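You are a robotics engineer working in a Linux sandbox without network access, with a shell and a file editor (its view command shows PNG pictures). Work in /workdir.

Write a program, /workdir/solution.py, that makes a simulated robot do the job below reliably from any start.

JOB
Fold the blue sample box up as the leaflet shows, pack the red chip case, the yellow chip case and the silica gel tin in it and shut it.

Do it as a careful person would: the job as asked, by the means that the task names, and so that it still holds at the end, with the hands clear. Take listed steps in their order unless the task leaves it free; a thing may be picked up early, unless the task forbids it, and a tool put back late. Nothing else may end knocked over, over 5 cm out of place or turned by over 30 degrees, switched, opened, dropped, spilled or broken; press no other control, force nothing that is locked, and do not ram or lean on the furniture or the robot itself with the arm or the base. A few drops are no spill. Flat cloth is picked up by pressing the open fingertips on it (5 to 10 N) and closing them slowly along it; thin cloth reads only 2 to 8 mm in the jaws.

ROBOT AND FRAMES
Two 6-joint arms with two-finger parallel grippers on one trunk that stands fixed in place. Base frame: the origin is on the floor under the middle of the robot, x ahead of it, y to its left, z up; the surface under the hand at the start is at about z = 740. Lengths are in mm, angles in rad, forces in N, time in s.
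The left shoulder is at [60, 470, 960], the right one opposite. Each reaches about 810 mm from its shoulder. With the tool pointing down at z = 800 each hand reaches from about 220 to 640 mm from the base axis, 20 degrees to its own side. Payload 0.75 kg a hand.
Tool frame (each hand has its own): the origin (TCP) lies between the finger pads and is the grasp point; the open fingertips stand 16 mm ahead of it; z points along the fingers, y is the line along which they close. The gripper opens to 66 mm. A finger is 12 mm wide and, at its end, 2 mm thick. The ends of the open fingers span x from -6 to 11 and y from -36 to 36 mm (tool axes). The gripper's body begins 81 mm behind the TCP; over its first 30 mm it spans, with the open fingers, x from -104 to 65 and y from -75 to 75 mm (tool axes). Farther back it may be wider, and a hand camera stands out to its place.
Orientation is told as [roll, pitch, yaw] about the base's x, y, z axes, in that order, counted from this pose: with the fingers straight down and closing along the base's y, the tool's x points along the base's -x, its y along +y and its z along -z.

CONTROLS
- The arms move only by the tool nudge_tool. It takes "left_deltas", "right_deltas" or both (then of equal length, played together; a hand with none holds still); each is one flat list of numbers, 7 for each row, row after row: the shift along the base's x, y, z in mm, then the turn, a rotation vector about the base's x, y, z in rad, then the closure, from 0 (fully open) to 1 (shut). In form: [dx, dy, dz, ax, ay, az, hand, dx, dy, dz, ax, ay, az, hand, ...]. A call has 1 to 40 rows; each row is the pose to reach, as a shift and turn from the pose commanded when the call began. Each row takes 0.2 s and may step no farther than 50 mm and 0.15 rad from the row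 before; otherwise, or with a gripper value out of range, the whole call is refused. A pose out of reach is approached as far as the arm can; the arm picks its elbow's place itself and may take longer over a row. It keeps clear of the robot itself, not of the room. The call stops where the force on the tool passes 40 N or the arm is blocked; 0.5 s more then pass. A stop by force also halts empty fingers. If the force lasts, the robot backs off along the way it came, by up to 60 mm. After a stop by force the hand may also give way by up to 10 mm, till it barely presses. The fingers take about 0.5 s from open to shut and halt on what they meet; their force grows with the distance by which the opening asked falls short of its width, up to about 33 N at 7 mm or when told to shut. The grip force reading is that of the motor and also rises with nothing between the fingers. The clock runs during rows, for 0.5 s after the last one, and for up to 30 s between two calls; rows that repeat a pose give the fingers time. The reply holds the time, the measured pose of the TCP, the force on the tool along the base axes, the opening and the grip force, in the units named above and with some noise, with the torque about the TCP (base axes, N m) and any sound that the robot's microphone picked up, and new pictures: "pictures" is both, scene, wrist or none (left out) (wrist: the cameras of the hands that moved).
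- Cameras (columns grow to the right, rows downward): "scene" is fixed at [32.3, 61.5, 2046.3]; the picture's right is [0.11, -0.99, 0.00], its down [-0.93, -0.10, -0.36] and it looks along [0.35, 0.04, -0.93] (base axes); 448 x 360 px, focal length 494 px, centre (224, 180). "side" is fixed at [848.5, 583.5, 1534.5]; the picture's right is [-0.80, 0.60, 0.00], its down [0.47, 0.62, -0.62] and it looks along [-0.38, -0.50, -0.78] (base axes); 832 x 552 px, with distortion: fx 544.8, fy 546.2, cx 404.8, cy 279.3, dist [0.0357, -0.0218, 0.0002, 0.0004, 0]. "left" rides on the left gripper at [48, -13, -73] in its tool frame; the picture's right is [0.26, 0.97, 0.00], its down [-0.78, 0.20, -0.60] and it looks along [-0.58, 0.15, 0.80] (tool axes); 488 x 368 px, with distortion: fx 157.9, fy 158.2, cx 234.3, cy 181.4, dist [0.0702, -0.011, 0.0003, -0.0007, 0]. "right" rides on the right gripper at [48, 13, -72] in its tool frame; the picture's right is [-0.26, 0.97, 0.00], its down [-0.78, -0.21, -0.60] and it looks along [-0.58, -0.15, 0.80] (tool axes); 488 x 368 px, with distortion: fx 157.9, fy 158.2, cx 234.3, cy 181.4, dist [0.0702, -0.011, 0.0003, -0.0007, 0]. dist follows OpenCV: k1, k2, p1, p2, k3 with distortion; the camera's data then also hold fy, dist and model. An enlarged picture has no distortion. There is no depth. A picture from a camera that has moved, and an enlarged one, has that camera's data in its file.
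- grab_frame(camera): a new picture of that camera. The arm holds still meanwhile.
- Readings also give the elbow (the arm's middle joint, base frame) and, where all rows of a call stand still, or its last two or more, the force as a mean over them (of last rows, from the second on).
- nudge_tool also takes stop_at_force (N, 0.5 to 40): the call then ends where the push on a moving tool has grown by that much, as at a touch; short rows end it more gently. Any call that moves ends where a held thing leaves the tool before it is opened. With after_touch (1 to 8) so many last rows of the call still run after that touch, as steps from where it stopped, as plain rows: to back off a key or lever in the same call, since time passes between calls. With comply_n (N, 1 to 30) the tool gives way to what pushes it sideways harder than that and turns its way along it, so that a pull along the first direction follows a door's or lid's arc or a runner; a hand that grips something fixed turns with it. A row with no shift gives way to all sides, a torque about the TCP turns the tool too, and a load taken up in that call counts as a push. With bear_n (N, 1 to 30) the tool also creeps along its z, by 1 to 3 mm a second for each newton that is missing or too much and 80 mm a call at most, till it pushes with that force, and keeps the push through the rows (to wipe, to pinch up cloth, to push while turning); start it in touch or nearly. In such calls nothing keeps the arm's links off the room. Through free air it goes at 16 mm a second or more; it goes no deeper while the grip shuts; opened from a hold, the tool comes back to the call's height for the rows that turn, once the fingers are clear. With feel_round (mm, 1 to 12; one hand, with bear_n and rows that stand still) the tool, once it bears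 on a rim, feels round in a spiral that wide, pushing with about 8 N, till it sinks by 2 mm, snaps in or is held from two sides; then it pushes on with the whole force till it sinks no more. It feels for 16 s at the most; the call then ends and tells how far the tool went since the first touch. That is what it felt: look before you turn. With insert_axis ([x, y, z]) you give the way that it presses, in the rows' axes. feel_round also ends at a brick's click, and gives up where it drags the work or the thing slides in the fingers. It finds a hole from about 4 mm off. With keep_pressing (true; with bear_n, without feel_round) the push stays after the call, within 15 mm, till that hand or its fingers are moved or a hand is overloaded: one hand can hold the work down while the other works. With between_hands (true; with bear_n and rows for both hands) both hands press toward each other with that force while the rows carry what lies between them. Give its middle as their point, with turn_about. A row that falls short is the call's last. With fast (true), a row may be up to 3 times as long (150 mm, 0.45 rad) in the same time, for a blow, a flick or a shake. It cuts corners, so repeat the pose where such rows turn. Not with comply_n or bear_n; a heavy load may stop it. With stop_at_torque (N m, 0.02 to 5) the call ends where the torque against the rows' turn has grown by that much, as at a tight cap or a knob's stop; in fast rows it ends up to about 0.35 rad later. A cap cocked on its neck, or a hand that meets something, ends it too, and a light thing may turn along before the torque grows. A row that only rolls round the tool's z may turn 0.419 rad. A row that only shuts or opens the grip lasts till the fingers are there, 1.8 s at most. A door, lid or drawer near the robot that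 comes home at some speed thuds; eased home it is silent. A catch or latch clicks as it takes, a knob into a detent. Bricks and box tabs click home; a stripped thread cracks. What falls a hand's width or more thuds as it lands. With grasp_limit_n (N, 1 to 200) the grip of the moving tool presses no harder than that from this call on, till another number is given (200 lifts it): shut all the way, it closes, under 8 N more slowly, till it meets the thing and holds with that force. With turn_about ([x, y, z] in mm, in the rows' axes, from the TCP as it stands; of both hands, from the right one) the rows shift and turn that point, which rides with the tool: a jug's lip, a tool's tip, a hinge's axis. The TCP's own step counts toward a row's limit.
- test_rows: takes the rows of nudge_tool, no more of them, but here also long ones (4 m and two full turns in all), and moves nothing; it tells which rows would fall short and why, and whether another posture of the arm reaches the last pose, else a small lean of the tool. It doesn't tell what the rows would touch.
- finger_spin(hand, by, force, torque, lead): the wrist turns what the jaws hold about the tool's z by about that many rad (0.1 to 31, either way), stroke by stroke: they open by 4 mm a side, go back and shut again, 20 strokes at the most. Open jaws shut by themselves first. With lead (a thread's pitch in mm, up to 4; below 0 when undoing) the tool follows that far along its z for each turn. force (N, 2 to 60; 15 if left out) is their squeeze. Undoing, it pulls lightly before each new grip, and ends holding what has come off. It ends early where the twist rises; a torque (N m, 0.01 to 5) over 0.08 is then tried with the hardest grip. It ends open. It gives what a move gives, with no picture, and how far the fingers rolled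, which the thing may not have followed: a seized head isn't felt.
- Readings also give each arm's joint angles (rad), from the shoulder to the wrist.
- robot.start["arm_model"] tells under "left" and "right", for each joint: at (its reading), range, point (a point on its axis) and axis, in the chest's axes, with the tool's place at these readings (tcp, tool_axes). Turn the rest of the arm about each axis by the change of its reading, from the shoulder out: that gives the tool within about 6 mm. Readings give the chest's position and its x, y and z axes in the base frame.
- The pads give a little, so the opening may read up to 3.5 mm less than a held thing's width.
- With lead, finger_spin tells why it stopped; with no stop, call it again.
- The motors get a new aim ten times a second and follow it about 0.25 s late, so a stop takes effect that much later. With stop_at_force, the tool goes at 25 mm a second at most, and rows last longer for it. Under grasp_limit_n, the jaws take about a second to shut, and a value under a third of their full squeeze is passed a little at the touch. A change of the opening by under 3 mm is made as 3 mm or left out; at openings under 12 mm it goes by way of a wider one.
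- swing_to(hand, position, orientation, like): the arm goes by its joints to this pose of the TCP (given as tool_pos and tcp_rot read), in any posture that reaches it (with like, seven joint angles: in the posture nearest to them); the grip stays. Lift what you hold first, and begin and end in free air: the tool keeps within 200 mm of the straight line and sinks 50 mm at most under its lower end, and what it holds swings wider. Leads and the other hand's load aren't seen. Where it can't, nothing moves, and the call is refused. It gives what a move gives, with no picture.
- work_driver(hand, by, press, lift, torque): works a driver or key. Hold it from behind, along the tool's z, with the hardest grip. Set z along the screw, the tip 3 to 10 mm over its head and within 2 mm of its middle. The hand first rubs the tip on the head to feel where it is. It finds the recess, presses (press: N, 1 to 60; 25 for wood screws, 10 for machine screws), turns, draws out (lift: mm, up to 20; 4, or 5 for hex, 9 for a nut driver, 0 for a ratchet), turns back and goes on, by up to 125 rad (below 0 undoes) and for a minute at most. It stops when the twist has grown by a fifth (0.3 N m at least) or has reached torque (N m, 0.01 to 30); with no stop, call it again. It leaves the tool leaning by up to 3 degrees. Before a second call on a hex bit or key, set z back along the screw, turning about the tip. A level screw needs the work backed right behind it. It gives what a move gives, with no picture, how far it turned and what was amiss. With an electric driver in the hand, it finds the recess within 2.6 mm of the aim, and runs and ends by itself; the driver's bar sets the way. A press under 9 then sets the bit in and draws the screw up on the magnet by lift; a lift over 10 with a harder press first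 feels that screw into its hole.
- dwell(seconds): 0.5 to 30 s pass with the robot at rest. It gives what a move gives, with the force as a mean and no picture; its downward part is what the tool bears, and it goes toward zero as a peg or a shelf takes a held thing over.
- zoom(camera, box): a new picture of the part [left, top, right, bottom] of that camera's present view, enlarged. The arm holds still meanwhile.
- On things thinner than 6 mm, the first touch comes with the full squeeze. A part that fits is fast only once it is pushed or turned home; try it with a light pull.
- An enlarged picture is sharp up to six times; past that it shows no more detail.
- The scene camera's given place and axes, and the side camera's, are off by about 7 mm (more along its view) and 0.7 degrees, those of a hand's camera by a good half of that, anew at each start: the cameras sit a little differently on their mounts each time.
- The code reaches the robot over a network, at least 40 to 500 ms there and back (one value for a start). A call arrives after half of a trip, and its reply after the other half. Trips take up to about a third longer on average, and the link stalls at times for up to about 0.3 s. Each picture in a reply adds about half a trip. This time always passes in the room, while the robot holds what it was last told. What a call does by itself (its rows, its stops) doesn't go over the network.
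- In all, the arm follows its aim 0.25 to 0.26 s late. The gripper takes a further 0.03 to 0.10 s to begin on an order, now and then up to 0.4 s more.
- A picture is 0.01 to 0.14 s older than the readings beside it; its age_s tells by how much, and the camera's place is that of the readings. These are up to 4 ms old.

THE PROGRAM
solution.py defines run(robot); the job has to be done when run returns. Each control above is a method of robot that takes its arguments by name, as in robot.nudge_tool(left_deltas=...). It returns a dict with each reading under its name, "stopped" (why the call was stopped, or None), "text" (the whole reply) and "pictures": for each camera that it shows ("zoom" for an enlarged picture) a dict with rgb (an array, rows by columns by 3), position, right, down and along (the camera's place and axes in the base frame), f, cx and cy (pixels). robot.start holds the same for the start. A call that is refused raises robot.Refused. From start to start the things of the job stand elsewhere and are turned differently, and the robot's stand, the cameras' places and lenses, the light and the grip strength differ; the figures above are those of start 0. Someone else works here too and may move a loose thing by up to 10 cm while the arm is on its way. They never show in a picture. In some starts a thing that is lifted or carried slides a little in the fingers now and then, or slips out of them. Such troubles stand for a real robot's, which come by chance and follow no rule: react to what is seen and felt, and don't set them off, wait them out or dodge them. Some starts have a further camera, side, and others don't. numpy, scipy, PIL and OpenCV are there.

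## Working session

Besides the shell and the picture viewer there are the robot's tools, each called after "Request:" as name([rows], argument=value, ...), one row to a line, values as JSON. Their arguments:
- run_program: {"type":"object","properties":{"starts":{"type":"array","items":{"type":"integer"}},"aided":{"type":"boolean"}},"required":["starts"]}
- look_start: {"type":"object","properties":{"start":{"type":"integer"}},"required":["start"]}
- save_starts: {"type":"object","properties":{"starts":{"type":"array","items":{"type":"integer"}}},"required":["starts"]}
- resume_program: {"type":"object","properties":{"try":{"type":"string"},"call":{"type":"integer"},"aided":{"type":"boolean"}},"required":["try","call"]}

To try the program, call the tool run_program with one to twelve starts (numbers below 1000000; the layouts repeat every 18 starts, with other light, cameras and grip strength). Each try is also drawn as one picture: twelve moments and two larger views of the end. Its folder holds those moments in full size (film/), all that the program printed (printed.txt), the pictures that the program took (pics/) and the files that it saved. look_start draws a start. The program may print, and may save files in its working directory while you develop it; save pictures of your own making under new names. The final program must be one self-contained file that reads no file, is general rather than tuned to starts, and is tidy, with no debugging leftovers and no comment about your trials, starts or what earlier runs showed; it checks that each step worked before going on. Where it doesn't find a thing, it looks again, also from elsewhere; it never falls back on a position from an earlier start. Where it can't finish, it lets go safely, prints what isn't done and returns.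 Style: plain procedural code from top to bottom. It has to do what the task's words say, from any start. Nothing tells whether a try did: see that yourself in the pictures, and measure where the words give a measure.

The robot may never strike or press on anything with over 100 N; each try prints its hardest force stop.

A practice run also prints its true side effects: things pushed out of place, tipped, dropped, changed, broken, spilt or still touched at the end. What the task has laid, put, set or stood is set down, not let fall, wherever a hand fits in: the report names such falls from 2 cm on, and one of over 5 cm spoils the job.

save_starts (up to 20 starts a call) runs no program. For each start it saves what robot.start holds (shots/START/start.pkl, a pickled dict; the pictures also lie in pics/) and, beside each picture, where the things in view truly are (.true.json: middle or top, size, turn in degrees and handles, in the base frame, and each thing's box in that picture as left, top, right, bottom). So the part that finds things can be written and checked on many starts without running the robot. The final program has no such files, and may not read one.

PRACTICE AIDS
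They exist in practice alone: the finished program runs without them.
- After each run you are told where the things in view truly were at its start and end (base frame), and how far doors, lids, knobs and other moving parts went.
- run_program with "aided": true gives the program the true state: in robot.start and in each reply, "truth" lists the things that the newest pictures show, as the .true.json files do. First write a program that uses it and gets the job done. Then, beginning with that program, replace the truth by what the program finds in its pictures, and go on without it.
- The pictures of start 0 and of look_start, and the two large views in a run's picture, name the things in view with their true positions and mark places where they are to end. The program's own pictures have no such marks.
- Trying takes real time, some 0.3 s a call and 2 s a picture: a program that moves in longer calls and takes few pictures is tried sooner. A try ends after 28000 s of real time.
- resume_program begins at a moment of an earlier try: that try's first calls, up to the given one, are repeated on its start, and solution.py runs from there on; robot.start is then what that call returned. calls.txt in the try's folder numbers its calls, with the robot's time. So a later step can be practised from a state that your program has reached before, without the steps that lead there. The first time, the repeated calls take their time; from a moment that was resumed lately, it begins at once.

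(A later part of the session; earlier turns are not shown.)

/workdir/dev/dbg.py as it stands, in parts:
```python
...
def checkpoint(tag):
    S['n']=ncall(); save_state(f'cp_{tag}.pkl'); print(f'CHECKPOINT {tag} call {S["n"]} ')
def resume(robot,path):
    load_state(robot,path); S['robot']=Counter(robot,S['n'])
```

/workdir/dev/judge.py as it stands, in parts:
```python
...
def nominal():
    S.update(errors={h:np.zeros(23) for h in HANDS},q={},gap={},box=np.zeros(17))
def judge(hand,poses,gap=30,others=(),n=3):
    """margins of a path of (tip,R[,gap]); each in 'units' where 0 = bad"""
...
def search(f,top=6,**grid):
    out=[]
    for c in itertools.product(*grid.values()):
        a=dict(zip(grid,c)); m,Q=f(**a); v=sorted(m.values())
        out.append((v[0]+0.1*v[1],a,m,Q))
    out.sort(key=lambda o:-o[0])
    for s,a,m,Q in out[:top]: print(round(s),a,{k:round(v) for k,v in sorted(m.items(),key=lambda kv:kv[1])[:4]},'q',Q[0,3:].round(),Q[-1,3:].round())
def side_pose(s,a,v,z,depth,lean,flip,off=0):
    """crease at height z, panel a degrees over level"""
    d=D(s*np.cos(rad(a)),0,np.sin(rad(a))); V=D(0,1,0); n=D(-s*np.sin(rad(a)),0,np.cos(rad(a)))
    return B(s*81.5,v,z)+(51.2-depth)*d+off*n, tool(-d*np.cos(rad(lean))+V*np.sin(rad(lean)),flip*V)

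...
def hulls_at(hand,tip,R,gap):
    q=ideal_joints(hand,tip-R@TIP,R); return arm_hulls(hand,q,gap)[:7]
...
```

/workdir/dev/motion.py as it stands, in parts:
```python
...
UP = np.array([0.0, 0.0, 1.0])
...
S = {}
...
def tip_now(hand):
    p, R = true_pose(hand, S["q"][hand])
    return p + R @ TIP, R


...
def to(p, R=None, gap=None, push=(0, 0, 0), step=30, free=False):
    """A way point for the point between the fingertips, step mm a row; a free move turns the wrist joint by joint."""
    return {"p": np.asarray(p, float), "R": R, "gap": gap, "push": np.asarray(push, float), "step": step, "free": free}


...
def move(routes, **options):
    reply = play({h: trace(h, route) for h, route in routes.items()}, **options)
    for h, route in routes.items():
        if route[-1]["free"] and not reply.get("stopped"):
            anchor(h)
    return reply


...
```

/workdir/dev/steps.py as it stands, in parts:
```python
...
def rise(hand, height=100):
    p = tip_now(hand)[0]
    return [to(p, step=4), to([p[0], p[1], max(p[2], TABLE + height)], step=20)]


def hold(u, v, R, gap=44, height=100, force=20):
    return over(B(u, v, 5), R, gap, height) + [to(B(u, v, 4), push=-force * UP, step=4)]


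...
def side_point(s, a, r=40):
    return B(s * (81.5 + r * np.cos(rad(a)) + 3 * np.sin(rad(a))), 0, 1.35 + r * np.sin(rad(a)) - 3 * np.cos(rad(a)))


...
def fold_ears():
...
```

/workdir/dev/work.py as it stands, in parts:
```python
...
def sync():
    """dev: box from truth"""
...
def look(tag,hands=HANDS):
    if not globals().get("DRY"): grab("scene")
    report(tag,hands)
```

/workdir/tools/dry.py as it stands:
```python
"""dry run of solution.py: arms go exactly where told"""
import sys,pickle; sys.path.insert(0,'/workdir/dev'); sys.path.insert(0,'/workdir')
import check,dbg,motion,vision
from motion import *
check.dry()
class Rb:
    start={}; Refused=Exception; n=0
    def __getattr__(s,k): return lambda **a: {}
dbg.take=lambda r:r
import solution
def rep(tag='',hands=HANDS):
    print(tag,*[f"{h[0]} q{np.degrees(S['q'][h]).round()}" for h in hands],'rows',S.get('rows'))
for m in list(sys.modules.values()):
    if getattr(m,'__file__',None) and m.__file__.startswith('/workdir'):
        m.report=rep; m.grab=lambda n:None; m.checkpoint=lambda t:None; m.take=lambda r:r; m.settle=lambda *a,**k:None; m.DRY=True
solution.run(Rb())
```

```bash
cd /workdir; cat runs/028_start0/printed.txt | tail -40; cat tools/tile.py; ls runs/028_start0/pics | tail; python -c "
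from PIL import Image
im=Image.open('runs/028_start0/film.png'); print(im.size)
im=Image.open('runs/028_start0/film/11_216s.png'); print(im.size)
"; ls pics view start0/pics
```

```text
rolled t=90 | l [-177,1,40] e[0,1,2] 0d F[1,0,0] g38.9 | r [-1,-76,-1] e[-1,-1,-1] 0d F[0,0,-1] g51.6 | [400,21,804]-48.0 pitch10 roll9 
grip t=94 | l [-110,0,1] e[-2,0,-2] 1d F[-1,0,0] g1.9 | r [-1,-75,0] e[-1,0,0] 0d F[0,1,0] g51.6 | [399,21,801]-48.0 pitch13 roll10 bwall=4 lside=5
released t=98 | l [-110,0,2] e[-2,0,-1] 1d F[-1,-1,0] g1.9 | [399,20,801]-48.0 pitch13 roll10 bwall=5 lside=4 lid=4
level t=103 | l [-108,-1,4] e[0,-1,1] 0d F[0,0,-1] g1.9 | r [151,-1,-21] e[0,-2,-3] 0d F[2,5,-3] g65.6 | [402,21,816]-46.0 pitch1 roll8 bwall=-2 lside=-2
grip t=106 | l [-108,0,3] e[0,0,0] 1d F[1,0,-3] g1.9 | r [102,2,-35] e[-3,2,4] 1d F[-2,-4,1] g1.9 | [400,23,803]-46.0 pitch1 roll15 bwall=-2 lside=-9 rside=38
   REACH left 3.1
   REACH right 3.2
95 t=112 | l [-80,-3,31] e[-1,-3,2] 1d F[0,0,0] g1.9 | r [79,1,30] e[0,1,1] 2d F[0,-1,-2] g1.9 | [398,22,743]-45.0 pitch-0 roll-1 lside=94 rside=89
   REACH left 3.2
let go t=118 | l [-127,-2,70] e[-2,-2,0] 0d F[1,0,-1] g35.9 | r [126,1,71] e[1,1,0] 0d F[0,0,0] g35.9 | [399,20,742]-46.0 lside=48 rside=47
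CHECKPOINT sides call 37 
pushed 146 t=128 | l [-50,-2,27] e[0,-2,1] 1d F[-2,0,2] g0.0 | r [70,3,29] e[20,3,3] 2d F[5,4,-1] g0.0 | [407,12,741]-45.0 lbear=-2 lfear=-2 lside=135 rside=131
free t=133 | [397,21,742]-48.0 lside=73 rside=70
CHECKPOINT pushed call 43 
ear -1 1 to 150 t=150 | l [-38,48,31] e[0,4,0] 0d F[0,0,-1] g0.0 | [398,22,741]-48.0 lbear=132 lside=72 rside=70
  free t=155 | [398,22,741]-48.0 lbear=71 lside=71 rside=70
   LIMIT left [ 30.  36.  32.  14.  46. -39.] [ 39.  66.  82.  36.  56. 115.]
ear 1 1 to 150 t=168 | l [62,58,41] e[5,4,10] 1d F[0,0,1] g0.0 | [394,27,741]-46.0 lbear=71 lside=71 rbear=148 rside=62
  free t=173 | [394,27,741]-46.0 lbear=71 lside=71 rbear=77 rside=62
ear 1 -1 to 150 t=196 | r [31,-52,31] e[0,-2,0] 1d F[0,-4,0] g0.0 | [395,26,741]-46.0 lbear=71 lside=71 rbear=77 rfear=135 rside=73
  free t=200 | [395,26,741]-46.0 lbear=71 lside=71 rbear=77 rfear=73 rside=69
   CLOSE {'r-stand': (11, 'f1', 14)}
ear -1 -1 to 150 t=212 | r [-56,-54,31] e[-1,-2,0] 0d F[1,-3,0] g0.0 | [395,26,741]-46.0 lbear=71 lfear=129 lside=73 rbear=77 rfear=73 rside=69
  free t=216 | [395,26,741]-46.0 lbear=71 lfear=69 lside=65 rbear=77 rfear=73 rside=69
CHECKPOINT ears call 66 
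import sys,cv2,numpy as np
# usage: tile.py out cols width files...
out,cols,w=sys.argv[1],int(sys.argv[2]),int(sys.argv[3]); ims=[]
for f in sys.argv[4:]:
    im=cv2.imread(f); im=cv2.resize(im,(w,int(im.shape[0]*w/im.shape[1])),interpolation=cv2.INTER_AREA if w<im.shape[1] else cv2.INTER_CUBIC)
    cv2.putText(im,f.split('/')[-1][:-4],(4,16),0,0.5,(0,0,255),1); ims.append(im)
H=max(i.shape[0] for i in ims); ims=[cv2.copyMakeBorder(i,0,H-i.shape[0],0,0,0) for i in ims]
while len(ims)%cols: ims.append(ims[0]*0)
cv2.imwrite(out,np.vstack([np.hstack(ims[i:i+cols]) for i in range(0,len(ims),cols)]))
073_scene.json
073_scene.png
080_scene.json
080_scene.png
082_scene.json
082_scene.png
086_scene.json
086_scene.png
088_scene.json
088_scene.png
(1280, 1000)
(640, 400)
pics:

start0/pics:
000_left.json
000_left.png
000_right.json
000_right.png
000_scene.json
000_scene.png
000_side.json
000_side.png

view:
a.png
b.png
cal.pkl
mosaic.npy
s0scene.png
s0side.png
s3scene.png
s3side.png
s7scene.png
s7side.png
scenes0.png
scenes1.png
```

View /workdir/runs/028_start0/film/11_216s.png

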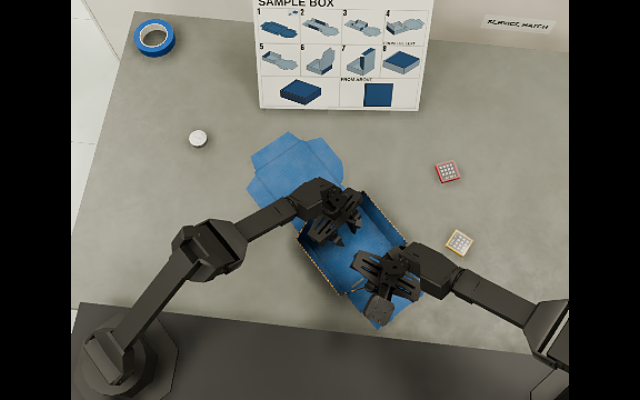

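```bash
cd /workdir; python - <<'E'
import json,glob
f=sorted(glob.glob('shots/0/pics/*.true.json'))
print(f)
for g in f:
    if 'scene' in g:
        d=json.load(open(g))
        for t in (d if isinstance(d,list) else d.get('things',d)):
            print(t)
E
cat runs/028_start0/calls.txt | tail -5 | cut -c1-300
```

```text
['shots/0/pics/000_left.true.json', 'shots/0/pics/000_right.true.json', 'shots/0/pics/000_scene.true.json', 'shots/0/pics/000_side.true.json']
{'name': 'blue sample box', 'centre': [434.0, 20.0, 741.0], 'size': [163.0, 173.0, 3.0], 'yaw': -3.0, 'tilt': 0, 'foot_top_z': [740.0, 743.0], 'box': [219, 175, 290, 242]}
{'name': 'red chip case', 'centre': [616.0, -199.0, 749.0], 'size': [50.0, 50.0, 18.0], 'yaw': -67.0, 'tilt': 0, 'foot_top_z': [740.0, 757.0], 'box': [328, 143, 351, 162]}
{'name': 'blue sample box inside', 'top': [434.0, 22.0, 743.0], 'size': [136.0, 136.0], 'yaw': -3.0}
{'name': 'yellow chip case', 'centre': [430.0, -234.0, 749.0], 'size': [50.0, 50.0, 18.0], 'yaw': 151.0, 'tilt': 0, 'foot_top_z': [740.0, 757.0]}
{'name': 'silica gel tin', 'centre': [633.0, 447.0, 748.0], 'size': [45.0, 45.0, 17.0], 'yaw': -105.0, 'tilt': 0, 'foot_top_z': [740.0, 757.0], 'box': [106, 117, 123, 134]}
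{'name': 'blue sample box left front ear', 'centre': [322.0, -87.0, 741.0], 'handles': [[331.0, -111.0, 741.0]], 'moves': 'turns', 'axis': [-1.0, 0.04, 0.0], 'pivot': [322.0, -58.0, 741.0], 'now': -0.0, 'shut_open': [90.0, 0.0], 'box': [280, 243, 305, 262]}
{'name': 'blue sample box left lid wing', 'centre': [347.0, 247.0, 741.0], 'handles': [[332.0, 259.0, 741.0]], 'moves': 'turns', 'axis': [0.04, 1.0, 0.0], 'pivot': [366.0, 243.0, 741.0], 'now': 0.0, 'shut_open': [90.0, 0.0], 'box': [144, 219, 198, 240]}
{'name': 'blue sample box wall top', 'centre': [428.0, -121.0, 741.0], 'moves': 'turns', 'axis': [-1.0, 0.04, 0.0], 'pivot': [428.0, -117.0, 741.0], 'now': -0.0, 'shut_open': [90.0, 0.0], 'box': [303, 189, 311, 244]}
{'name': 'blue sample box inner wall', 'centre': [426.0, -149.0, 741.0], 'handles': [[426.0, -166.0, 741.0]], 'moves': 'turns', 'axis': [-1.0, 0.04, 0.0], 'pivot': [427.0, -124.0, 741.0], 'now': -0.0, 'shut_open': [90.0, 0.0], 'box': [305, 189, 325, 246]}
{'name': 'blue sample box front wall', 'centre': [429.0, -92.0, 741.0], 'moves': 'turns', 'axis': [-1.0, 0.04, 0.0], 'pivot': [430.0, -66.0, 741.0], 'now': -0.0, 'shut_open': [90.0, 0.0], 'box': [284, 185, 309, 245]}
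{'name': 'blue sample box left back ear', 'centre': [332.0, 137.0, 741.0], 'handles': [[343.0, 158.0, 741.0]], 'moves': 'turns', 'axis': [1.0, -0.04, 0.0], 'pivot': [330.0, 108.0, 741.0], 'now': 0.0, 'shut_open': [90.0, 0.0], 'box': [196, 230, 220, 250]}
{'name': 'blue sample box lid', 'centre': [443.0, 239.0, 741.0], 'moves': 'turns', 'axis': [1.0, -0.04, 0.0], 'pivot': [440.0, 158.0, 741.0], 'now': 0.0, 'shut_open': [90.0, 0.0], 'box': [141, 173, 208, 228]}
{'name': 'blue sample box back wall', 'centre': [439.0, 132.0, 741.0], 'moves': 'turns', 'axis': [1.0, -0.04, 0.0], 'pivot': [438.0, 107.0, 741.0], 'now': -0.0, 'shut_open': [90.0, 0.0], 'box': [200, 173, 229, 232]}
{'name': 'blue sample box left side', 'centre': [327.0, 25.0, 741.0], 'moves': 'turns', 'axis': [0.04, 1.0, 0.0], 'pivot': [352.0, 24.0, 741.0], 'now': -0.0, 'shut_open': [90.0, 0.0], 'box': [217, 232, 283, 260]}
{'name': 'blue sample box lid flap', 'centre': [448.0, 342.0, 741.0], 'handles': [[448.0, 356.0, 741.0]], 'moves': 'turns', 'axis': [1.0, -0.04, 0.0], 'pivot': [447.0, 321.0, 741.0], 'now': 0.0, 'shut_open': [90.0, 0.0], 'box': [127, 195, 145, 216]}
{'name': 'blue sample box right lid wing', 'centre': [540.0, 238.0, 741.0], 'handles': [[556.0, 249.0, 741.0]], 'moves': 'turns', 'axis': [-0.04, -1.0, 0.0], 'pivot': [520.0, 236.0, 741.0], 'now': 0.0, 'shut_open': [90.0, 0.0], 'box': [192, 166, 206, 170]}
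62 204.6 s nudge_tool
63 211.8 s nudge_tool
64 211.9 s grab_frame
65 215.9 s nudge_tool
66 216.0 s grab_frame
```

```bash
cd /workdir; cat >> dev/steps.py <<'E'


FRONT = (410, 25, rad(-25))


def tip_forward():
    """Breaks the front crease against the table."""
    here = S["box"][:3].copy()
    grip = lambda a, depth: side_pose(-1, a, -35, 1.35, depth, -35, -1)
    move({L: rise(L), F: rise(F) + [to(B(60, -220, 130), A(110, 35, 0), 40, free=True)]})
    move({L: [to(*grip(72, -40), 44, free=True), to(*grip(72, 28), step=10), to(*grip(72, 28), gap=0)]}, rest=3, grasp_limit_n=200); look('grip', [L])
    route = []
    lay(*here, 12); route.append(to(*grip(85, 28), step=8))
    lay(*FRONT, 12); route.append(to(*grip(85, 28), step=12))
    move({L: route}); look('carried', [L])
    for pitches in ((10, 20, 30), (40, 55)):
        route = []
        for pitch in pitches:
            lay(*FRONT, 4, -pitch, 0, (0, -86.6, 0)); route.append(to(*grip(85, 28), step=8))
        move({L: route}); look(f'pitch {pitch}', [L])
    route = []
    for pitch in (40, 20, 0):
        lay(*FRONT, 2, -pitch, 0, (0, -86.6, 0)); route.append(to(*grip(85, 28), step=12))
    move({L: route + [to(*grip(76, 28)), to(*grip(76, 28), gap=36), to(*grip(76, -40), step=12)]}); look('down', [L])
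E
cat > solution.py <<'E'
import sys,pickle,time; sys.path.insert(0,'/workdir/dev')
from steps import *
def run(robot):
    resume(robot,'/workdir/runs/028_start0/cp_ears.pkl')
    sync()
    tip_forward(); sync(); checkpoint('tipped')
    R=A(110,35,0)
    move({L:hold(0,22,A(-85,22,180),40),F:[to(B(0,-215,60),R,40,free=True),to(B(0,-205,8),step=12)]}); look('under')
    for v,z in ((-160,12),(-130,45),(-100,70),(-80,78),(-65,78),(-50,72)):
        move({F:[to(B(0,v,z),step=8)]}); look(f'at {v} {z}')
    checkpoint('over')
E
python tools/dry.py | grep -v rows
```

```text
   SINGULAR right 11.0 q4 jump 1.0
   REACH right 3.1
   SINGULAR right 6.0 q4 jump 11.0
   LIMIT right [  52.   -4.  137. -172.    6.  -28.] [ 65.  24. 140.  24.  15. 175.]
   CLOSE {'r-stand': (0, 'cam', 19)}
   SINGULAR right 9.0 q4 jump 1.0
   LIMIT right [  61.   24.  128. -175.    9.  175.] [  63.   26.  135. -173.   14.  175.]
   CLOSE {'r-stand': (0, 'f1', 0)}
   SINGULAR right 0.0 q4 jump 0.0
   LIMIT right [  59.   24.  121. -175.   -0.  174.] [  60.   26.  127. -175.    7.  175.]
   CLOSE {'r-stand': (0, 'rail', 0)}
   SINGULAR right 2.0 q4 jump 0.0
   LIMIT right [  58.   23.  114. -175.   -8.  173.] [  59.   23.  120. -175.   -2.  174.]
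   SINGULAR right 9.0 q4 jump 0.0
   LIMIT right [  57.   24.  110. -175.  -11.  172.] [  58.   25.  113. -175.   -9.  172.]
   SINGULAR right 12.0 q4 jump 0.0
   LIMIT right [  57.   26.  106. -174.  -13.  171.] [  57.   27.  108. -174.  -12.  172.]
   LIMIT right [  56.   28.  102. -174.  -14.  171.] [  56.   29.  105. -174.  -13.  171.]
```

```bash
cd /workdir; python - <<'E'
import re
s=open('dev/steps.py').read()
s=s.replace("""    here = S["box"][:3].copy()
""","""    here = S["box"][:3].copy()
    S["box"][:3] = FRONT
""").replace("to(B(60, -220, 130), A(110, 35, 0), 40, free=True)","to(B(80, -220, 130), A(110, 15, 0), 40, free=True)")
open('dev/steps.py','w').write(s)
E
python tools/dry.py | grep -v rows
cat > /tmp/s1.py <<'E'
import sys; sys.path.insert(0,'/workdir/dev')
from steps import *
nominal()
for yaw,x in ((-25,410),(-15,420),(-5,420),(-30,400)):
    S['box'][:3]=x,25,rad(yaw); lay(*S['box'][:3]); print('yaw',yaw)
    holder=hulls_at(L,B(0,22,3),A(-85,22,180),40)
    def f(heading,tilt,roll):
        R=A(heading,tilt,roll)
        return judge(F,[(B(0,v,z),R) for v,z in ((-205,8),(-160,12),(-100,70),(-50,72))],40,[('holder',holder,0)])
    search(f,4,heading=(70,90,110),tilt=(20,35,50,60),roll=(0,90,180,-90))
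E
python /tmp/s1.py
```

```text
yaw -25
25 {'heading': 110, 'tilt': 35, 'roll': 0} {'sing': 21, 'roll': 39, 'table': 39, 'holder': 39} q [  91.   25. -133.] [ 44.  32. -73.]
25 {'heading': 110, 'tilt': 35, 'roll': 90} {'sing': 22, 'holder': 30, 'elbow': 44, 'table': 44} q [ 90.  26. -44.] [44. 32. 17.]
24 {'heading': 110, 'tilt': 35, 'roll': 180} {'sing': 22, 'table': 27, 'holder': 41, 'elbow': 43} q [92. 26. 44.] [ 45.  31. 105.]
22 {'heading': 110, 'tilt': 20, 'roll': 0} {'sing': 19, 'holder': 32, 'elbow': 52, 'stand': 58} q [ 37.  22. -75.] [ 16.  46. -45.]
yaw -15
41 {'heading': 110, 'tilt': 35, 'roll': 0} {'sing': 37, 'table': 39, 'holder': 39, 'roll': 48} q [  67.   35. -124.] [ 43.  42. -82.]
36 {'heading': 110, 'tilt': 20, 'roll': 0} {'holder': 32, 'sing': 33, 'sh': 52, 'reach': 55} q [ 34.  32. -87.] [ 19.  53. -58.]
36 {'heading': 110, 'tilt': 20, 'roll': 180} {'sing': 32, 'holder': 35, 'roll': 51, 'sh': 53} q [35. 31. 91.] [ 19.  52. 121.]
33 {'heading': 110, 'tilt': 35, 'roll': 90} {'holder': 30, 'sing': 37, 'table': 44, 'elbow': 55} q [ 67.  35. -34.] [43. 42.  8.]
yaw -5
43 {'heading': 110, 'tilt': 35, 'roll': 0} {'table': 39, 'holder': 39, 'sh': 51, 'roll': 51} q [  53.   45. -121.] [ 41.  52. -89.]
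39 {'heading': 110, 'tilt': 20, 'roll': 180} {'holder': 35, 'reach': 45, 'sing': 46, 'sh': 47} q [30. 41. 83.] [ 20.  58. 110.]
37 {'heading': 110, 'tilt': 20, 'roll': 0} {'holder': 32, 'reach': 45, 'sing': 46, 'sh': 46} q [ 30.  41. -96.] [ 20.  59. -69.]
36 {'heading': 90, 'tilt': 20, 'roll': 0} {'sing': 31, 'holder': 42, 'sh': 54, 'reach': 58} q [ 31.  31. -78.] [ 16.  49. -47.]
yaw -30
17 {'heading': 110, 'tilt': 35, 'roll': 90} {'sing': 14, 'holder': 30, 'elbow': 39, 'stand': 43} q [109.  22. -53.] [43. 26. 22.]
16 {'heading': 110, 'tilt': 35, 'roll': 0} {'sing': 14, 'stand': 23, 'roll': 30, 'elbow': 39} q [ 109.   22. -142.] [ 43.  26. -66.]
16 {'heading': 110, 'tilt': 35, 'roll': 180} {'sing': 14, 'stand': 22, 'table': 27, 'elbow': 38} q [111.  22.  35.] [ 45.  26. 111.]
15 {'heading': 110, 'tilt': 50, 'roll': 90} {'table': 13, 'sing': 25, 'holder': 33, 'elbow': 34} q [129.  43. -80.] [ 98.  26. -33.]
```

```bash
cd /workdir; sed -i 's/^FRONT = .*/FRONT = (420, 25, rad(-15))/' dev/steps.py; python tools/dry.py | grep -v rows; echo
```

```text
   CLOSE {'hands': (0, 'wrist/d405', 4)}
   REACH left 2.4
   CLOSE {'hands': (2, 'wrist/d405', 0)}
```

```bash
cd /workdir; python - <<'E'
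s=open('dev/steps.py').read()
s=s.replace("""    move({L: rise(L), F: rise(F) + [to(B(80, -220, 130), A(110, 15, 0), 40, free=True)]})
    move({L: [to(*grip(72, -40)""","""    move({F: rise(F) + [to(B(80, -220, 130), A(110, 15, 0), 40, free=True)]})
    move({L: rise(L) + [to(*grip(72, -40)""")
open('dev/steps.py','w').write(s)
E
python tools/dry.py
```

```text
grip l q[ 42.  36. 105.  64.  40.  33.] rows 53
carried l q[ 49.  36. 100.  60.  29.  78.] rows 65
pitch 30 l q[ 60.  42.  75.   5.  53. 134.] rows 76
   CLOSE {'hands': (0, 'wrist/d405', 4)}
pitch 55 l q[ 68.  65.  29. -12.  96. 141.] rows 86
   REACH left 2.4
   CLOSE {'hands': (2, 'wrist/d405', 0)}
down l q[ 52.  24. 110.  62.  21.  74.] rows 110
under l q[ 42.  47.  79.  30.  43. 107.] r q[  29.   31.  118.   68.   34. -120.] rows 133
at -160 12 l q[ 42.  47.  79.  30.  43. 107.] r q[  33.   34.  110.   64.   34. -111.] rows 144
at -130 45 l q[ 42.  47.  79.  30.  43. 107.] r q[ 36.  32. 105.  57.  36. -99.] rows 155
at -100 70 l q[ 42.  47.  79.  30.  43. 107.] r q[ 38.  32.  98.  51.  39. -90.] rows 165
at -80 78 l q[ 42.  47.  79.  30.  43. 107.] r q[ 40.  33.  94.  48.  40. -85.] rows 173
at -65 78 l q[ 42.  47.  79.  30.  43. 107.] r q[ 41.  35.  90.  47.  40. -83.] rows 180
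at -50 72 l q[ 42.  47.  79.  30.  43. 107.] r q[ 42.  38.  87.  47.  40. -81.] rows 188
```

```bash
cd /workdir; python - <<'E'
s=open('dev/steps.py').read()
s=s.replace("to(B(80, -220, 130), A(110, 15, 0), 40, free=True)","to(B(80, -260, 110), A(110, 25, 0), 40, free=True)").replace("side_pose(-1, a, -35, 1.35, depth, -35, -1)","side_pose(-1, a, -40, 1.35, depth, -48, -1)").replace("(40, 55)","(40, 52)")
open('dev/steps.py','w').write(s)
E
python tools/dry.py
```

```text
   CLOSE {'l-table': (3, 'd405', 27)}
grip l q[ 38.  42. 101.  71.  54.  24.] rows 54
carried l q[ 45.  39. 103.  85.  36.  52.] rows 66
pitch 30 l q[ 56.  38.  85.  22.  40. 117.] rows 77
pitch 52 l q[ 64.  50.  57.  -2.  70. 139.] rows 86
   REACH left 2.4
down l q[ 48.  27. 113.  95.  29.  40.] rows 109
under l q[ 42.  47.  79.  30.  43. 107.] r q[  29.   31.  118.   68.   34. -120.] rows 135
at -160 12 l q[ 42.  47.  79.  30.  43. 107.] r q[  33.   34.  110.   64.   34. -111.] rows 146
at -130 45 l q[ 42.  47.  79.  30.  43. 107.] r q[ 36.  32. 105.  57.  36. -99.] rows 157
at -100 70 l q[ 42.  47.  79.  30.  43. 107.] r q[ 38.  32.  98.  51.  39. -90.] rows 167
at -80 78 l q[ 42.  47.  79.  30.  43. 107.] r q[ 40.  33.  94.  48.  40. -85.] rows 175
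at -65 78 l q[ 42.  47.  79.  30.  43. 107.] r q[ 41.  35.  90.  47.  40. -83.] rows 182
at -50 72 l q[ 42.  47.  79.  30.  43. 107.] r q[ 42.  38.  87.  47.  40. -81.] rows 190
```

```bash
cd /workdir; sed -i 's/side_pose(-1, a, -40, 1.35, depth, -48, -1)/side_pose(-1, a, -40, 1.35, depth, -45, 1)/' dev/steps.py; python tools/dry.py
```

```text
grip l q[  40.   40.  103.   70.   50. -154.] rows 71
carried l q[  47.   37.  102.   79.   33. -122.] rows 83
pitch 30 l q[ 58.  39.  82.  17.  43. -57.] rows 94
pitch 52 l q[ 65.  54.  51.  -4.  75. -39.] rows 103
   REACH left 2.4
down l q[  50.   26.  112.   88.   26. -132.] rows 126
under l q[ 42.  47.  79.  30.  43. 107.] r q[  29.   31.  118.   68.   34. -120.] rows 169
at -160 12 l q[ 42.  47.  79.  30.  43. 107.] r q[  33.   34.  110.   64.   34. -111.] rows 180
at -130 45 l q[ 42.  47.  79.  30.  43. 107.] r q[ 36.  32. 105.  57.  36. -99.] rows 191
at -100 70 l q[ 42.  47.  79.  30.  43. 107.] r q[ 38.  32.  98.  51.  39. -90.] rows 201
at -80 78 l q[ 42.  47.  79.  30.  43. 107.] r q[ 40.  33.  94.  48.  40. -85.] rows 209
at -65 78 l q[ 42.  47.  79.  30.  43. 107.] r q[ 41.  35.  90.  47.  40. -83.] rows 216
at -50 72 l q[ 42.  47.  79.  30.  43. 107.] r q[ 42.  38.  87.  47.  40. -81.] rows 224
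```

Request:
resume_program(try="028_start0", call=66, aided=true)

```text
start 0: the program ran to its end; ended at 278 s after 29 calls; force stops 0; side effects: flat box is still touched; flat box inner is still touched; picture: runs/029_start0/film.png
truly, at the start (base frame, mm): blue sample box middle [434.0, 20.0, 741.0], turned -3.0 degrees; red chip case middle [616.0, -199.0, 749.0], turned -67.0 degrees; blue sample box inside top [434.0, 22.0, 743.0], turned -3.0 degrees; yellow chip case middle [430.0, -234.0, 749.0], turned 151.0 degrees; silica gel tin middle [633.0, 447.0, 748.0], turned -105.0 degrees; blue sample box left front ear middle [322.0, -87.0, 741.0], turned to -0.0 degrees (shut 90.0, open 0.0); blue sample box left lid wing middle [347.0, 247.0, 741.0], turned to 0.0 degrees (shut 90.0, open 0.0); blue sample box wall top middle [428.0, -121.0, 741.0], turned to -0.0 degrees (shut 90.0, open 0.0); blue sample box inner wall middle [426.0, -149.0, 741.0], turned to -0.0 degrees (shut 90.0, open 0.0); blue sample box front wall middle [429.0, -92.0, 741.0], turned to -0.0 degrees (shut 90.0, open 0.0); blue sample box left back ear middle [332.0, 137.0, 741.0], turned to 0.0 degrees (shut 90.0, open 0.0); blue sample box lid middle [443.0, 239.0, 741.0], turned to 0.0 degrees (shut 90.0, open 0.0); blue sample box back wall middle [439.0, 132.0, 741.0], turned to -0.0 degrees (shut 90.0, open 0.0); blue sample box left side middle [327.0, 25.0, 741.0], turned to -0.0 degrees (shut 90.0, open 0.0); blue sample box lid flap middle [448.0, 342.0, 741.0], turned to 0.0 degrees (shut 90.0, open 0.0); blue sample box right lid wing middle [540.0, 238.0, 741.0], turned to 0.0 degrees (shut 90.0, open 0.0)
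truly, at the end (base frame, mm): blue sample box middle [436.0, 34.0, 741.0], turned -12.0 degrees; red chip case middle [616.0, -199.0, 749.0], turned -67.0 degrees; blue sample box inside top [436.0, 35.0, 743.0], turned -12.0 degrees; yellow chip case middle [430.0, -234.0, 749.0], turned 151.0 degrees; silica gel tin middle [633.0, 447.0, 748.0], turned -105.0 degrees; blue sample box inner wall middle [424.0, -24.0, 818.0], turned to 10.2 degrees (shut 90.0, open 0.0); blue sample box wall top middle [421.0, -39.0, 795.0], turned to 12.9 degrees (shut 90.0, open 0.0); blue sample box front wall middle [419.0, -46.0, 767.0], turned to 101.9 degrees (shut 90.0, open 0.0); blue sample box left front ear middle [353.0, -17.0, 775.0], turned to 124.8 degrees (shut 90.0, open 0.0); blue sample box back wall middle [458.0, 144.0, 741.0], turned to 0.0 degrees (shut 90.0, open 0.0); blue sample box left back ear middle [387.0, 138.0, 776.0], turned to 70.7 degrees (shut 90.0, open 0.0); blue sample box left side middle [345.0, 52.0, 765.0], turned to 64.3 degrees (shut 90.0, open 0.0); blue sample box right back ear middle [520.0, 108.0, 777.0], turned to 77.0 degrees (shut 90.0, open 0.0); blue sample box right front ear middle [492.0, -47.0, 775.0], turned to 122.7 degrees (shut 90.0, open 0.0); blue sample box right side middle [527.0, 15.0, 764.0], turned to 63.1 degrees (shut 90.0, open 0.0); blue sample box lid middle [480.0, 248.0, 742.0], turned to -0.0 degrees (shut 90.0, open 0.0)
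truly, parts that move: blue sample box left front ear turns from 90 (shut) to 0 (open) degrees: -0 at the start, -1.6 to 128.9 on the way, 124.8 at the end; blue sample box left lid wing turns from 90 (shut) to 0 (open) degrees: 0 at the start, 0 to 0.2 on the way, 0.2 at the end; blue sample box wall top turns from 90 (shut) to 0 (open) degrees: -0 at the start, -0 to 13.4 on the way, 12.9 at the end; blue sample box inner wall turns from 90 (shut) to 0 (open) degrees: -0 at the start, -0 to 10.3 on the way, 10.2 at the end; blue sample box front wall turns from 90 (shut) to 0 (open) degrees: -0 at the start, -0 to 101.9 on the way, 101.9 at the end; blue sample box left back ear turns from 90 (shut) to 0 (open) degrees: 0 at the start, -1.6 to 132.5 on the way, 70.7 at the end; blue sample box lid turns from 90 (shut) to 0 (open) degrees: 0 at the start, 0 to 4 on the way, -0 at the end; blue sample box back wall turns from 90 (shut) to 0 (open) degrees: -0 at the start, -2.4 to 5.1 on the way, 0 at the end
grip t=238 | l [-90,-41,24] e[-1,-1,1] 0d F[-1,-1,0] g1.9 | [394,26,742]-46.0 lbear=71 lfear=69 lside=72 rbear=77 rfear=73 rside=69
carried t=241 | l [-83,-41,24] e[0,-1,-1] 0d F[1,-1,-2] g1.9 | [419,25,747]-16.0 pitch-1 roll3 lbear=71 lfear=69 lside=82 rbear=77 rfear=73 rside=69
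pitch 30 t=244 | l [-81,-40,28] e[2,0,4] 1d F[2,-1,1] g1.9 | [418,12,791]-15.0 pitch-28 roll-0 bwall=-2 fwall=20 iwall=4 lbear=71 lfear=69 lside=85 rbear=77 rfear=72 rside=69 wtop=5
pitch 52 t=246 | l [-84,-38,28] e[0,2,4] 1d F[-3,1,-2] g1.9 | [409,-6,817]-13.0 pitch-44 roll-0 bwall=-2 fwall=40 iwall=4 lbear=71 lfear=78 lside=83 rbear=77 rfear=72 rside=69 wtop=5
   REACH left 2.4
down t=252 | l [-102,-39,89] e[2,1,0] 0d F[2,-2,-1] g36.2 | [420,25,742]-17.0 fwall=17 lbear=71 lfear=69 lside=73 rbear=77 rfear=72 rside=69
CHECKPOINT tipped call 80 
under t=262 | l [-3,23,4] e[-3,1,0] 1d F[-6,5,22] g38.6 | r [-1,-206,8] e[-1,-1,0] 0d F[-2,-1,-1] g40.0 | [421,24,741]-17.0 fwall=17 lbear=71 lfear=69 lside=73 rbear=77 rfear=72 rside=69
at -160 12 t=265 | l [5,34,4] e[5,12,0] 2d F[-4,6,23] g39.2 | r [20,-178,9] e[20,-18,-3] 4d F[1,-16,4] g39.4 | [433,33,741]-13.0 fwall=18 lbear=71 lfear=69 lside=73 rbear=77 rfear=72 rside=69
at -130 45 t=268 | l [6,36,4] e[6,14,0] 2d F[-3,6,22] g39.2 | r [6,-134,45] e[6,-4,0] 1d F[1,-3,0] g40.2 | [436,34,741]-11.0 fwall=47 iwall=8 lbear=71 lfear=70 lside=71 rbear=77 rfear=72 rside=69 wtop=9
at -100 70 t=271 | l [6,36,4] e[6,14,0] 2d F[-3,6,21] g39.2 | r [4,-105,68] e[4,-5,-2] 1d F[0,-3,-1] g40.0 | [436,34,741]-11.0 fwall=68 iwall=4 lbear=71 lfear=80 lside=67 rbear=77 rfear=79 rside=66 wtop=6
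at -80 78 t=273 | l [6,36,4] e[6,14,0] 2d F[-2,7,21] g39.2 | r [2,-82,78] e[2,-2,0] 0d F[-1,-2,0] g40.0 | [436,34,741]-12.0 fwall=86 iwall=5 lbear=71 lfear=88 lside=67 rbear=77 rfear=88 rside=66 wtop=6
at -65 78 t=275 | l [6,36,4] e[6,14,0] 2d F[-3,6,21] g39.2 | r [5,-68,78] e[5,-3,0] 1d F[-2,-4,0] g40.0 | [436,34,741]-12.0 fwall=96 iwall=4 lbear=71 lfear=104 lside=67 rbear=77 rfear=103 rside=66 wtop=6
at -50 72 t=278 | l [6,36,4] e[6,14,0] 2d F[-3,5,21] g39.2 | r [8,-55,72] e[8,-5,0] 1d F[1,-5,1] g40.0 | [436,34,741]-12.0 fwall=102 iwall=10 lbear=71 lfear=125 lside=64 rbear=77 rfear=123 rside=63 wtop=13
CHECKPOINT over call 95
```

```bash
cd /workdir; cat > solution.py <<'E'
import sys,pickle,time; sys.path.insert(0,'/workdir/dev')
from steps import *
def run(robot):
    resume(robot,'/workdir/runs/029_start0/cp_over.pkl')
    p=tip_now(L)[0]; S['aim'][L]=S['aim'][L]
    sync()
    R=A(110,35,0)
    move({L:[to(B(0,45,40),step=10),to(B(0,50,4),step=8),to(B(0,50,4),push=-20*UP,step=4)]}); look('hold')
    for v,z in ((-52,72),(-42,66),(-38,56),(-38,46),(-42,36),(-48,26),(-54,18)):
        move({F:[to(B(0,v,z),step=5)]}); look(f'at {v} {z}',[F])
    move({F:[to(B(0,-45,90),step=8)]}); look(f'off',[F])
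E
python tools/dry.py | grep -v rows; python tools/tile.py view/a.png 2 560 runs/029_start0/film/11*.png runs/029_start0/film/06*.png
```

```text
(no output)
```

View /workdir/view/a.png

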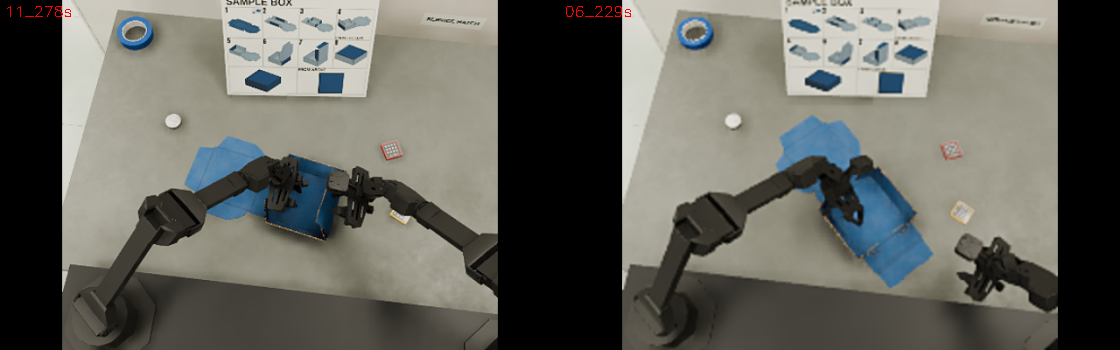

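```bash
cd /workdir; cat > solution.py <<'E'
import sys,pickle,time; sys.path.insert(0,'/workdir/dev')
from steps import *
def run(robot):
    resume(robot,'/workdir/runs/029_start0/cp_over.pkl')
    sync()
    for v,z,t in ((-56,78,35),(-46,72,35),(-38,62,30),(-36,50,25),(-38,40,15),(-43,30,5),(-52,22,0),(-62,20,-5)):
        move({F:[to(B(0,v,z),A(100,t,0),step=5)]}); look(f'at {v} {z}',[F])
    move({F:[to(B(0,-45,90),step=8)]}); look(f'off',[F])
E
python tools/dry.py | grep -v rows
```

```text
   CLOSE {'hands': (1, 'wrist/d405', 2)}
   CLOSE {'hands': (0, 'cam/d405', 2)}
   CLOSE {'hands': (0, 'cam/d405', 0)}
   CLOSE {'hands': (0, 'wrist/d405', 3)}
```

```bash
cd /workdir; cat > solution.py <<'E'
import sys,pickle,time; sys.path.insert(0,'/workdir/dev')
from steps import *
def run(robot):
    resume(robot,'/workdir/runs/029_start0/cp_over.pkl')
    sync()
    move({F:[to(B(0,-105,72),step=10)]})
    move({L:[to(tip_now(L)[0],step=4),to(B(0,30,30),step=10),to(B(0,72,30),A(-80,30,180),step=10),to(B(0,72,4),step=8),to(B(0,72,4),push=-20*UP,step=4)]}); sync(); look('hold')
    for v,z,t in ((-70,78,35),(-56,78,35),(-46,72,35),(-38,62,30),(-36,50,25),(-38,40,15),(-43,30,10),(-52,22,5)):
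        move({F:[to(B(0,v,z),A(100,t,0),step=5)]}); look(f'at {v} {z}',[F])
    move({F:[to(B(0,-45,90),step=8)]}); look(f'off',[F])
E
python tools/dry.py | grep -v rows
```

```text
(no output)
```

Request:
resume_program(try="029_start0", call=95, aided=true)

```text
start 0: the program ran to its end; ended at 313 s after 23 calls; force stops 0; side effects: flat box is still touched; flat box inner is still touched; picture: runs/030_start0/film.png
truly, at the start (base frame, mm): blue sample box middle [434.0, 20.0, 741.0], turned -3.0 degrees; red chip case middle [616.0, -199.0, 749.0], turned -67.0 degrees; blue sample box inside top [434.0, 22.0, 743.0], turned -3.0 degrees; yellow chip case middle [430.0, -234.0, 749.0], turned 151.0 degrees; silica gel tin middle [633.0, 447.0, 748.0], turned -105.0 degrees; blue sample box left front ear middle [322.0, -87.0, 741.0], turned to -0.0 degrees (shut 90.0, open 0.0); blue sample box left lid wing middle [347.0, 247.0, 741.0], turned to 0.0 degrees (shut 90.0, open 0.0); blue sample box wall top middle [428.0, -121.0, 741.0], turned to -0.0 degrees (shut 90.0, open 0.0); blue sample box inner wall middle [426.0, -149.0, 741.0], turned to -0.0 degrees (shut 90.0, open 0.0); blue sample box front wall middle [429.0, -92.0, 741.0], turned to -0.0 degrees (shut 90.0, open 0.0); blue sample box left back ear middle [332.0, 137.0, 741.0], turned to 0.0 degrees (shut 90.0, open 0.0); blue sample box lid middle [443.0, 239.0, 741.0], turned to 0.0 degrees (shut 90.0, open 0.0); blue sample box back wall middle [439.0, 132.0, 741.0], turned to -0.0 degrees (shut 90.0, open 0.0); blue sample box left side middle [327.0, 25.0, 741.0], turned to -0.0 degrees (shut 90.0, open 0.0); blue sample box lid flap middle [448.0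, 342.0, 741.0], turned to 0.0 degrees (shut 90.0, open 0.0); blue sample box right lid wing middle [540.0, 238.0, 741.0], turned to 0.0 degrees (shut 90.0, open 0.0)
truly, at the end (base frame, mm): blue sample box middle [443.0, 62.0, 741.0], turned -10.0 degrees; red chip case middle [616.0, -199.0, 749.0], turned -67.0 degrees; blue sample box inside top [443.0, 64.0, 743.0], turned -10.0 degrees; yellow chip case middle [430.0, -234.0, 749.0], turned 151.0 degrees; silica gel tin middle [633.0, 447.0, 748.0], turned -105.0 degrees; blue sample box inner wall middle [433.0, 8.0, 815.0], turned to 3.3 degrees (shut 90.0, open 0.0); blue sample box wall top middle [430.0, -11.0, 794.0], turned to 29.0 degrees (shut 90.0, open 0.0); blue sample box back wall middle [463.0, 173.0, 741.0], turned to 0.0 degrees (shut 90.0, open 0.0); blue sample box front wall middle [428.0, -18.0, 767.0], turned to 101.2 degrees (shut 90.0, open 0.0); blue sample box left back ear middle [386.0, 167.0, 778.0], turned to 70.7 degrees (shut 90.0, open 0.0); blue sample box right back ear middle [534.0, 137.0, 779.0], turned to 76.0 degrees (shut 90.0, open 0.0); blue sample box right front ear middle [506.0, -20.0, 778.0], turned to 116.9 degrees (shut 90.0, open 0.0); blue sample box left front ear middle [356.0, 7.0, 778.0], turned to 117.5 degrees (shut 90.0, open 0.0); blue sample box left side middle [348.0, 80.0, 762.0], turned to 53.2 degrees (shut 90.0, open 0.0); blue sample box right side middle [539.0, 45.0, 762.0], turned to 51.3 degrees (shut 90.0, open 0.0); blue sample box lid middle [482.0, 278.0, 741.0], turned to -0.0 degrees (shut 90.0, open 0.0)
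truly, parts that move: blue sample box left front ear turns from 90 (shut) to 0 (open) degrees: -0 at the start, -0 to 155.9 on the way, 117.5 at the end; blue sample box left lid wing turns from 90 (shut) to 0 (open) degrees: 0 at the start, 0 to 0.2 on the way, 0.2 at the end; blue sample box wall top turns from 90 (shut) to 0 (open) degrees: -0 at the start, -0 to 49.6 on the way, 29 at the end; blue sample box inner wall turns from 90 (shut) to 0 (open) degrees: -0 at the start, -0 to 11.5 on the way, 3.3 at the end; blue sample box front wall turns from 90 (shut) to 0 (open) degrees: -0 at the start, -0 to 119.6 on the way, 101.2 at the end; blue sample box left back ear turns from 90 (shut) to 0 (open) degrees: 0 at the start, 0 to 70.9 on the way, 70.7 at the end; blue sample box lid turns from 90 (shut) to 0 (open) degrees: 0 at the start, 0 to 0.1 on the way, -0 at the end; blue sample box back wall turns from 90 (shut) to 0 (open) degrees: -0 at the start, -2.2 to -0 on the way, 0 at the end
hold t=288 | l [2,43,5] e[1,0,1] 1d F[3,-1,17] g39.2 | r [-4,-134,72] e[1,0,0] 0d F[3,2,0] g40.0 | [443,62,741]-10.0 fwall=62 iwall=2 lbear=71 lfear=74 lside=62 rbear=76 rfear=74 rside=62 wtop=2
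at -70 78 t=292 | r [6,-75,78] e[6,-5,0] 1d F[-3,-5,1] g40.0 | [443,62,741]-10.0 fwall=99 iwall=5 lbear=71 lfear=109 lside=62 rbear=76 rfear=108 rside=62 wtop=6
at -56 78 t=295 | r [10,-64,75] e[10,-8,-3] 1d F[2,-1,0] g40.0 | [443,62,741]-10.0 fwall=103 iwall=10 lbear=71 lfear=122 lside=61 rbear=76 rfear=121 rside=60 wtop=12
at -46 72 t=297 | r [10,-53,71] e[10,-7,-1] 1d F[1,-3,0] g40.0 | [443,62,741]-10.0 fwall=110 iwall=10 lbear=71 lfear=144 lside=58 rbear=76 rfear=143 rside=58 wtop=12
at -38 62 t=300 | r [10,-44,64] e[10,-6,2] 1d F[1,-3,2] g40.0 | [443,62,741]-10.0 fwall=115 iwall=11 lbear=71 lfear=153 lside=55 rbear=76 rfear=152 rside=55 wtop=21
at -36 50 t=302 | r [10,-38,58] e[10,-2,8] 1d F[-1,-4,4] g40.2 | [443,62,741]-10.0 fwall=118 iwall=10 lbear=71 lfear=156 lside=51 rbear=76 rfear=156 rside=51 wtop=31
at -38 40 t=304 | r [10,-36,54] e[10,2,14] 2d F[0,-3,5] g40.5 | [443,62,741]-10.0 fwall=119 iwall=10 lbear=71 lfear=153 lside=48 rbear=76 rfear=152 rside=48 wtop=36
at -43 30 t=307 | r [9,-37,51] e[9,6,21] 2d F[-2,-4,6] g40.5 | [443,62,741]-10.0 fwall=120 iwall=8 lbear=71 lfear=152 lside=47 rbear=76 rfear=151 rside=47 wtop=43
   CLOSE {'hands': (3, 'cam/d405', 6)}
at -52 22 t=310 | r [8,-39,51] e[8,13,29] 4d F[2,5,13] g39.2 | [443,62,741]-10.0 fwall=118 iwall=6 lbear=71 lfear=148 lside=47 rbear=76 rfear=147 rside=47 wtop=50
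off t=313 | r [2,-47,90] e[2,-2,0] 0d F[1,0,0] g40.2 | [443,62,741]-10.0 fwall=101 iwall=3 lbear=71 lfear=118 lside=53 rbear=76 rfear=117 rside=51 wtop=29
```

```bash
cd /workdir
cat > solution.py <<'E'
import sys,pickle,time; sys.path.insert(0,'/workdir/dev')
from steps import *
def run(robot):
    resume(robot,'/workdir/runs/028_start0/cp_sides.pkl')
    sync()
    hands = ((L, -1, A(-30, 45, -90)), (F, 1, A(150, 45, 90)))
    N=lambda s,a: D(-s*np.sin(rad(a)),0,np.cos(rad(a)))
    move({h: [to(B(s * 150, 0, 70), R, 0, free=True), to(B(s * 140, 0, 22), step=15)] for h, s, R in hands})
    move({h: [to(side_point(s, a), step=8, push=N(s,a)*(a>50)*3.5) for a in np.linspace(40, 130, 10)] for h, s, R in hands}, rest=2); look(f'pushed 130')
    for a,f in ((140,7),(150,11),(160,15),(170,20),(178,25)):
        move({h: [to(side_point(s, a), step=3, push=N(s,a)*f)] for h, s, R in hands}, rest=2); look(f'pushed {a}')
    move({h: [to(side_point(s, a), step=12) for a in np.linspace(170, 70, 8)] + [to(B(s * 130, 0, 90), step=20)] for h, s, R in hands}); look('free', [])
    sync(); checkpoint('pushed')
    fold_ears(); checkpoint('ears')
E
python tools/dry.py | grep -v rows
```

```text
(no output)
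```

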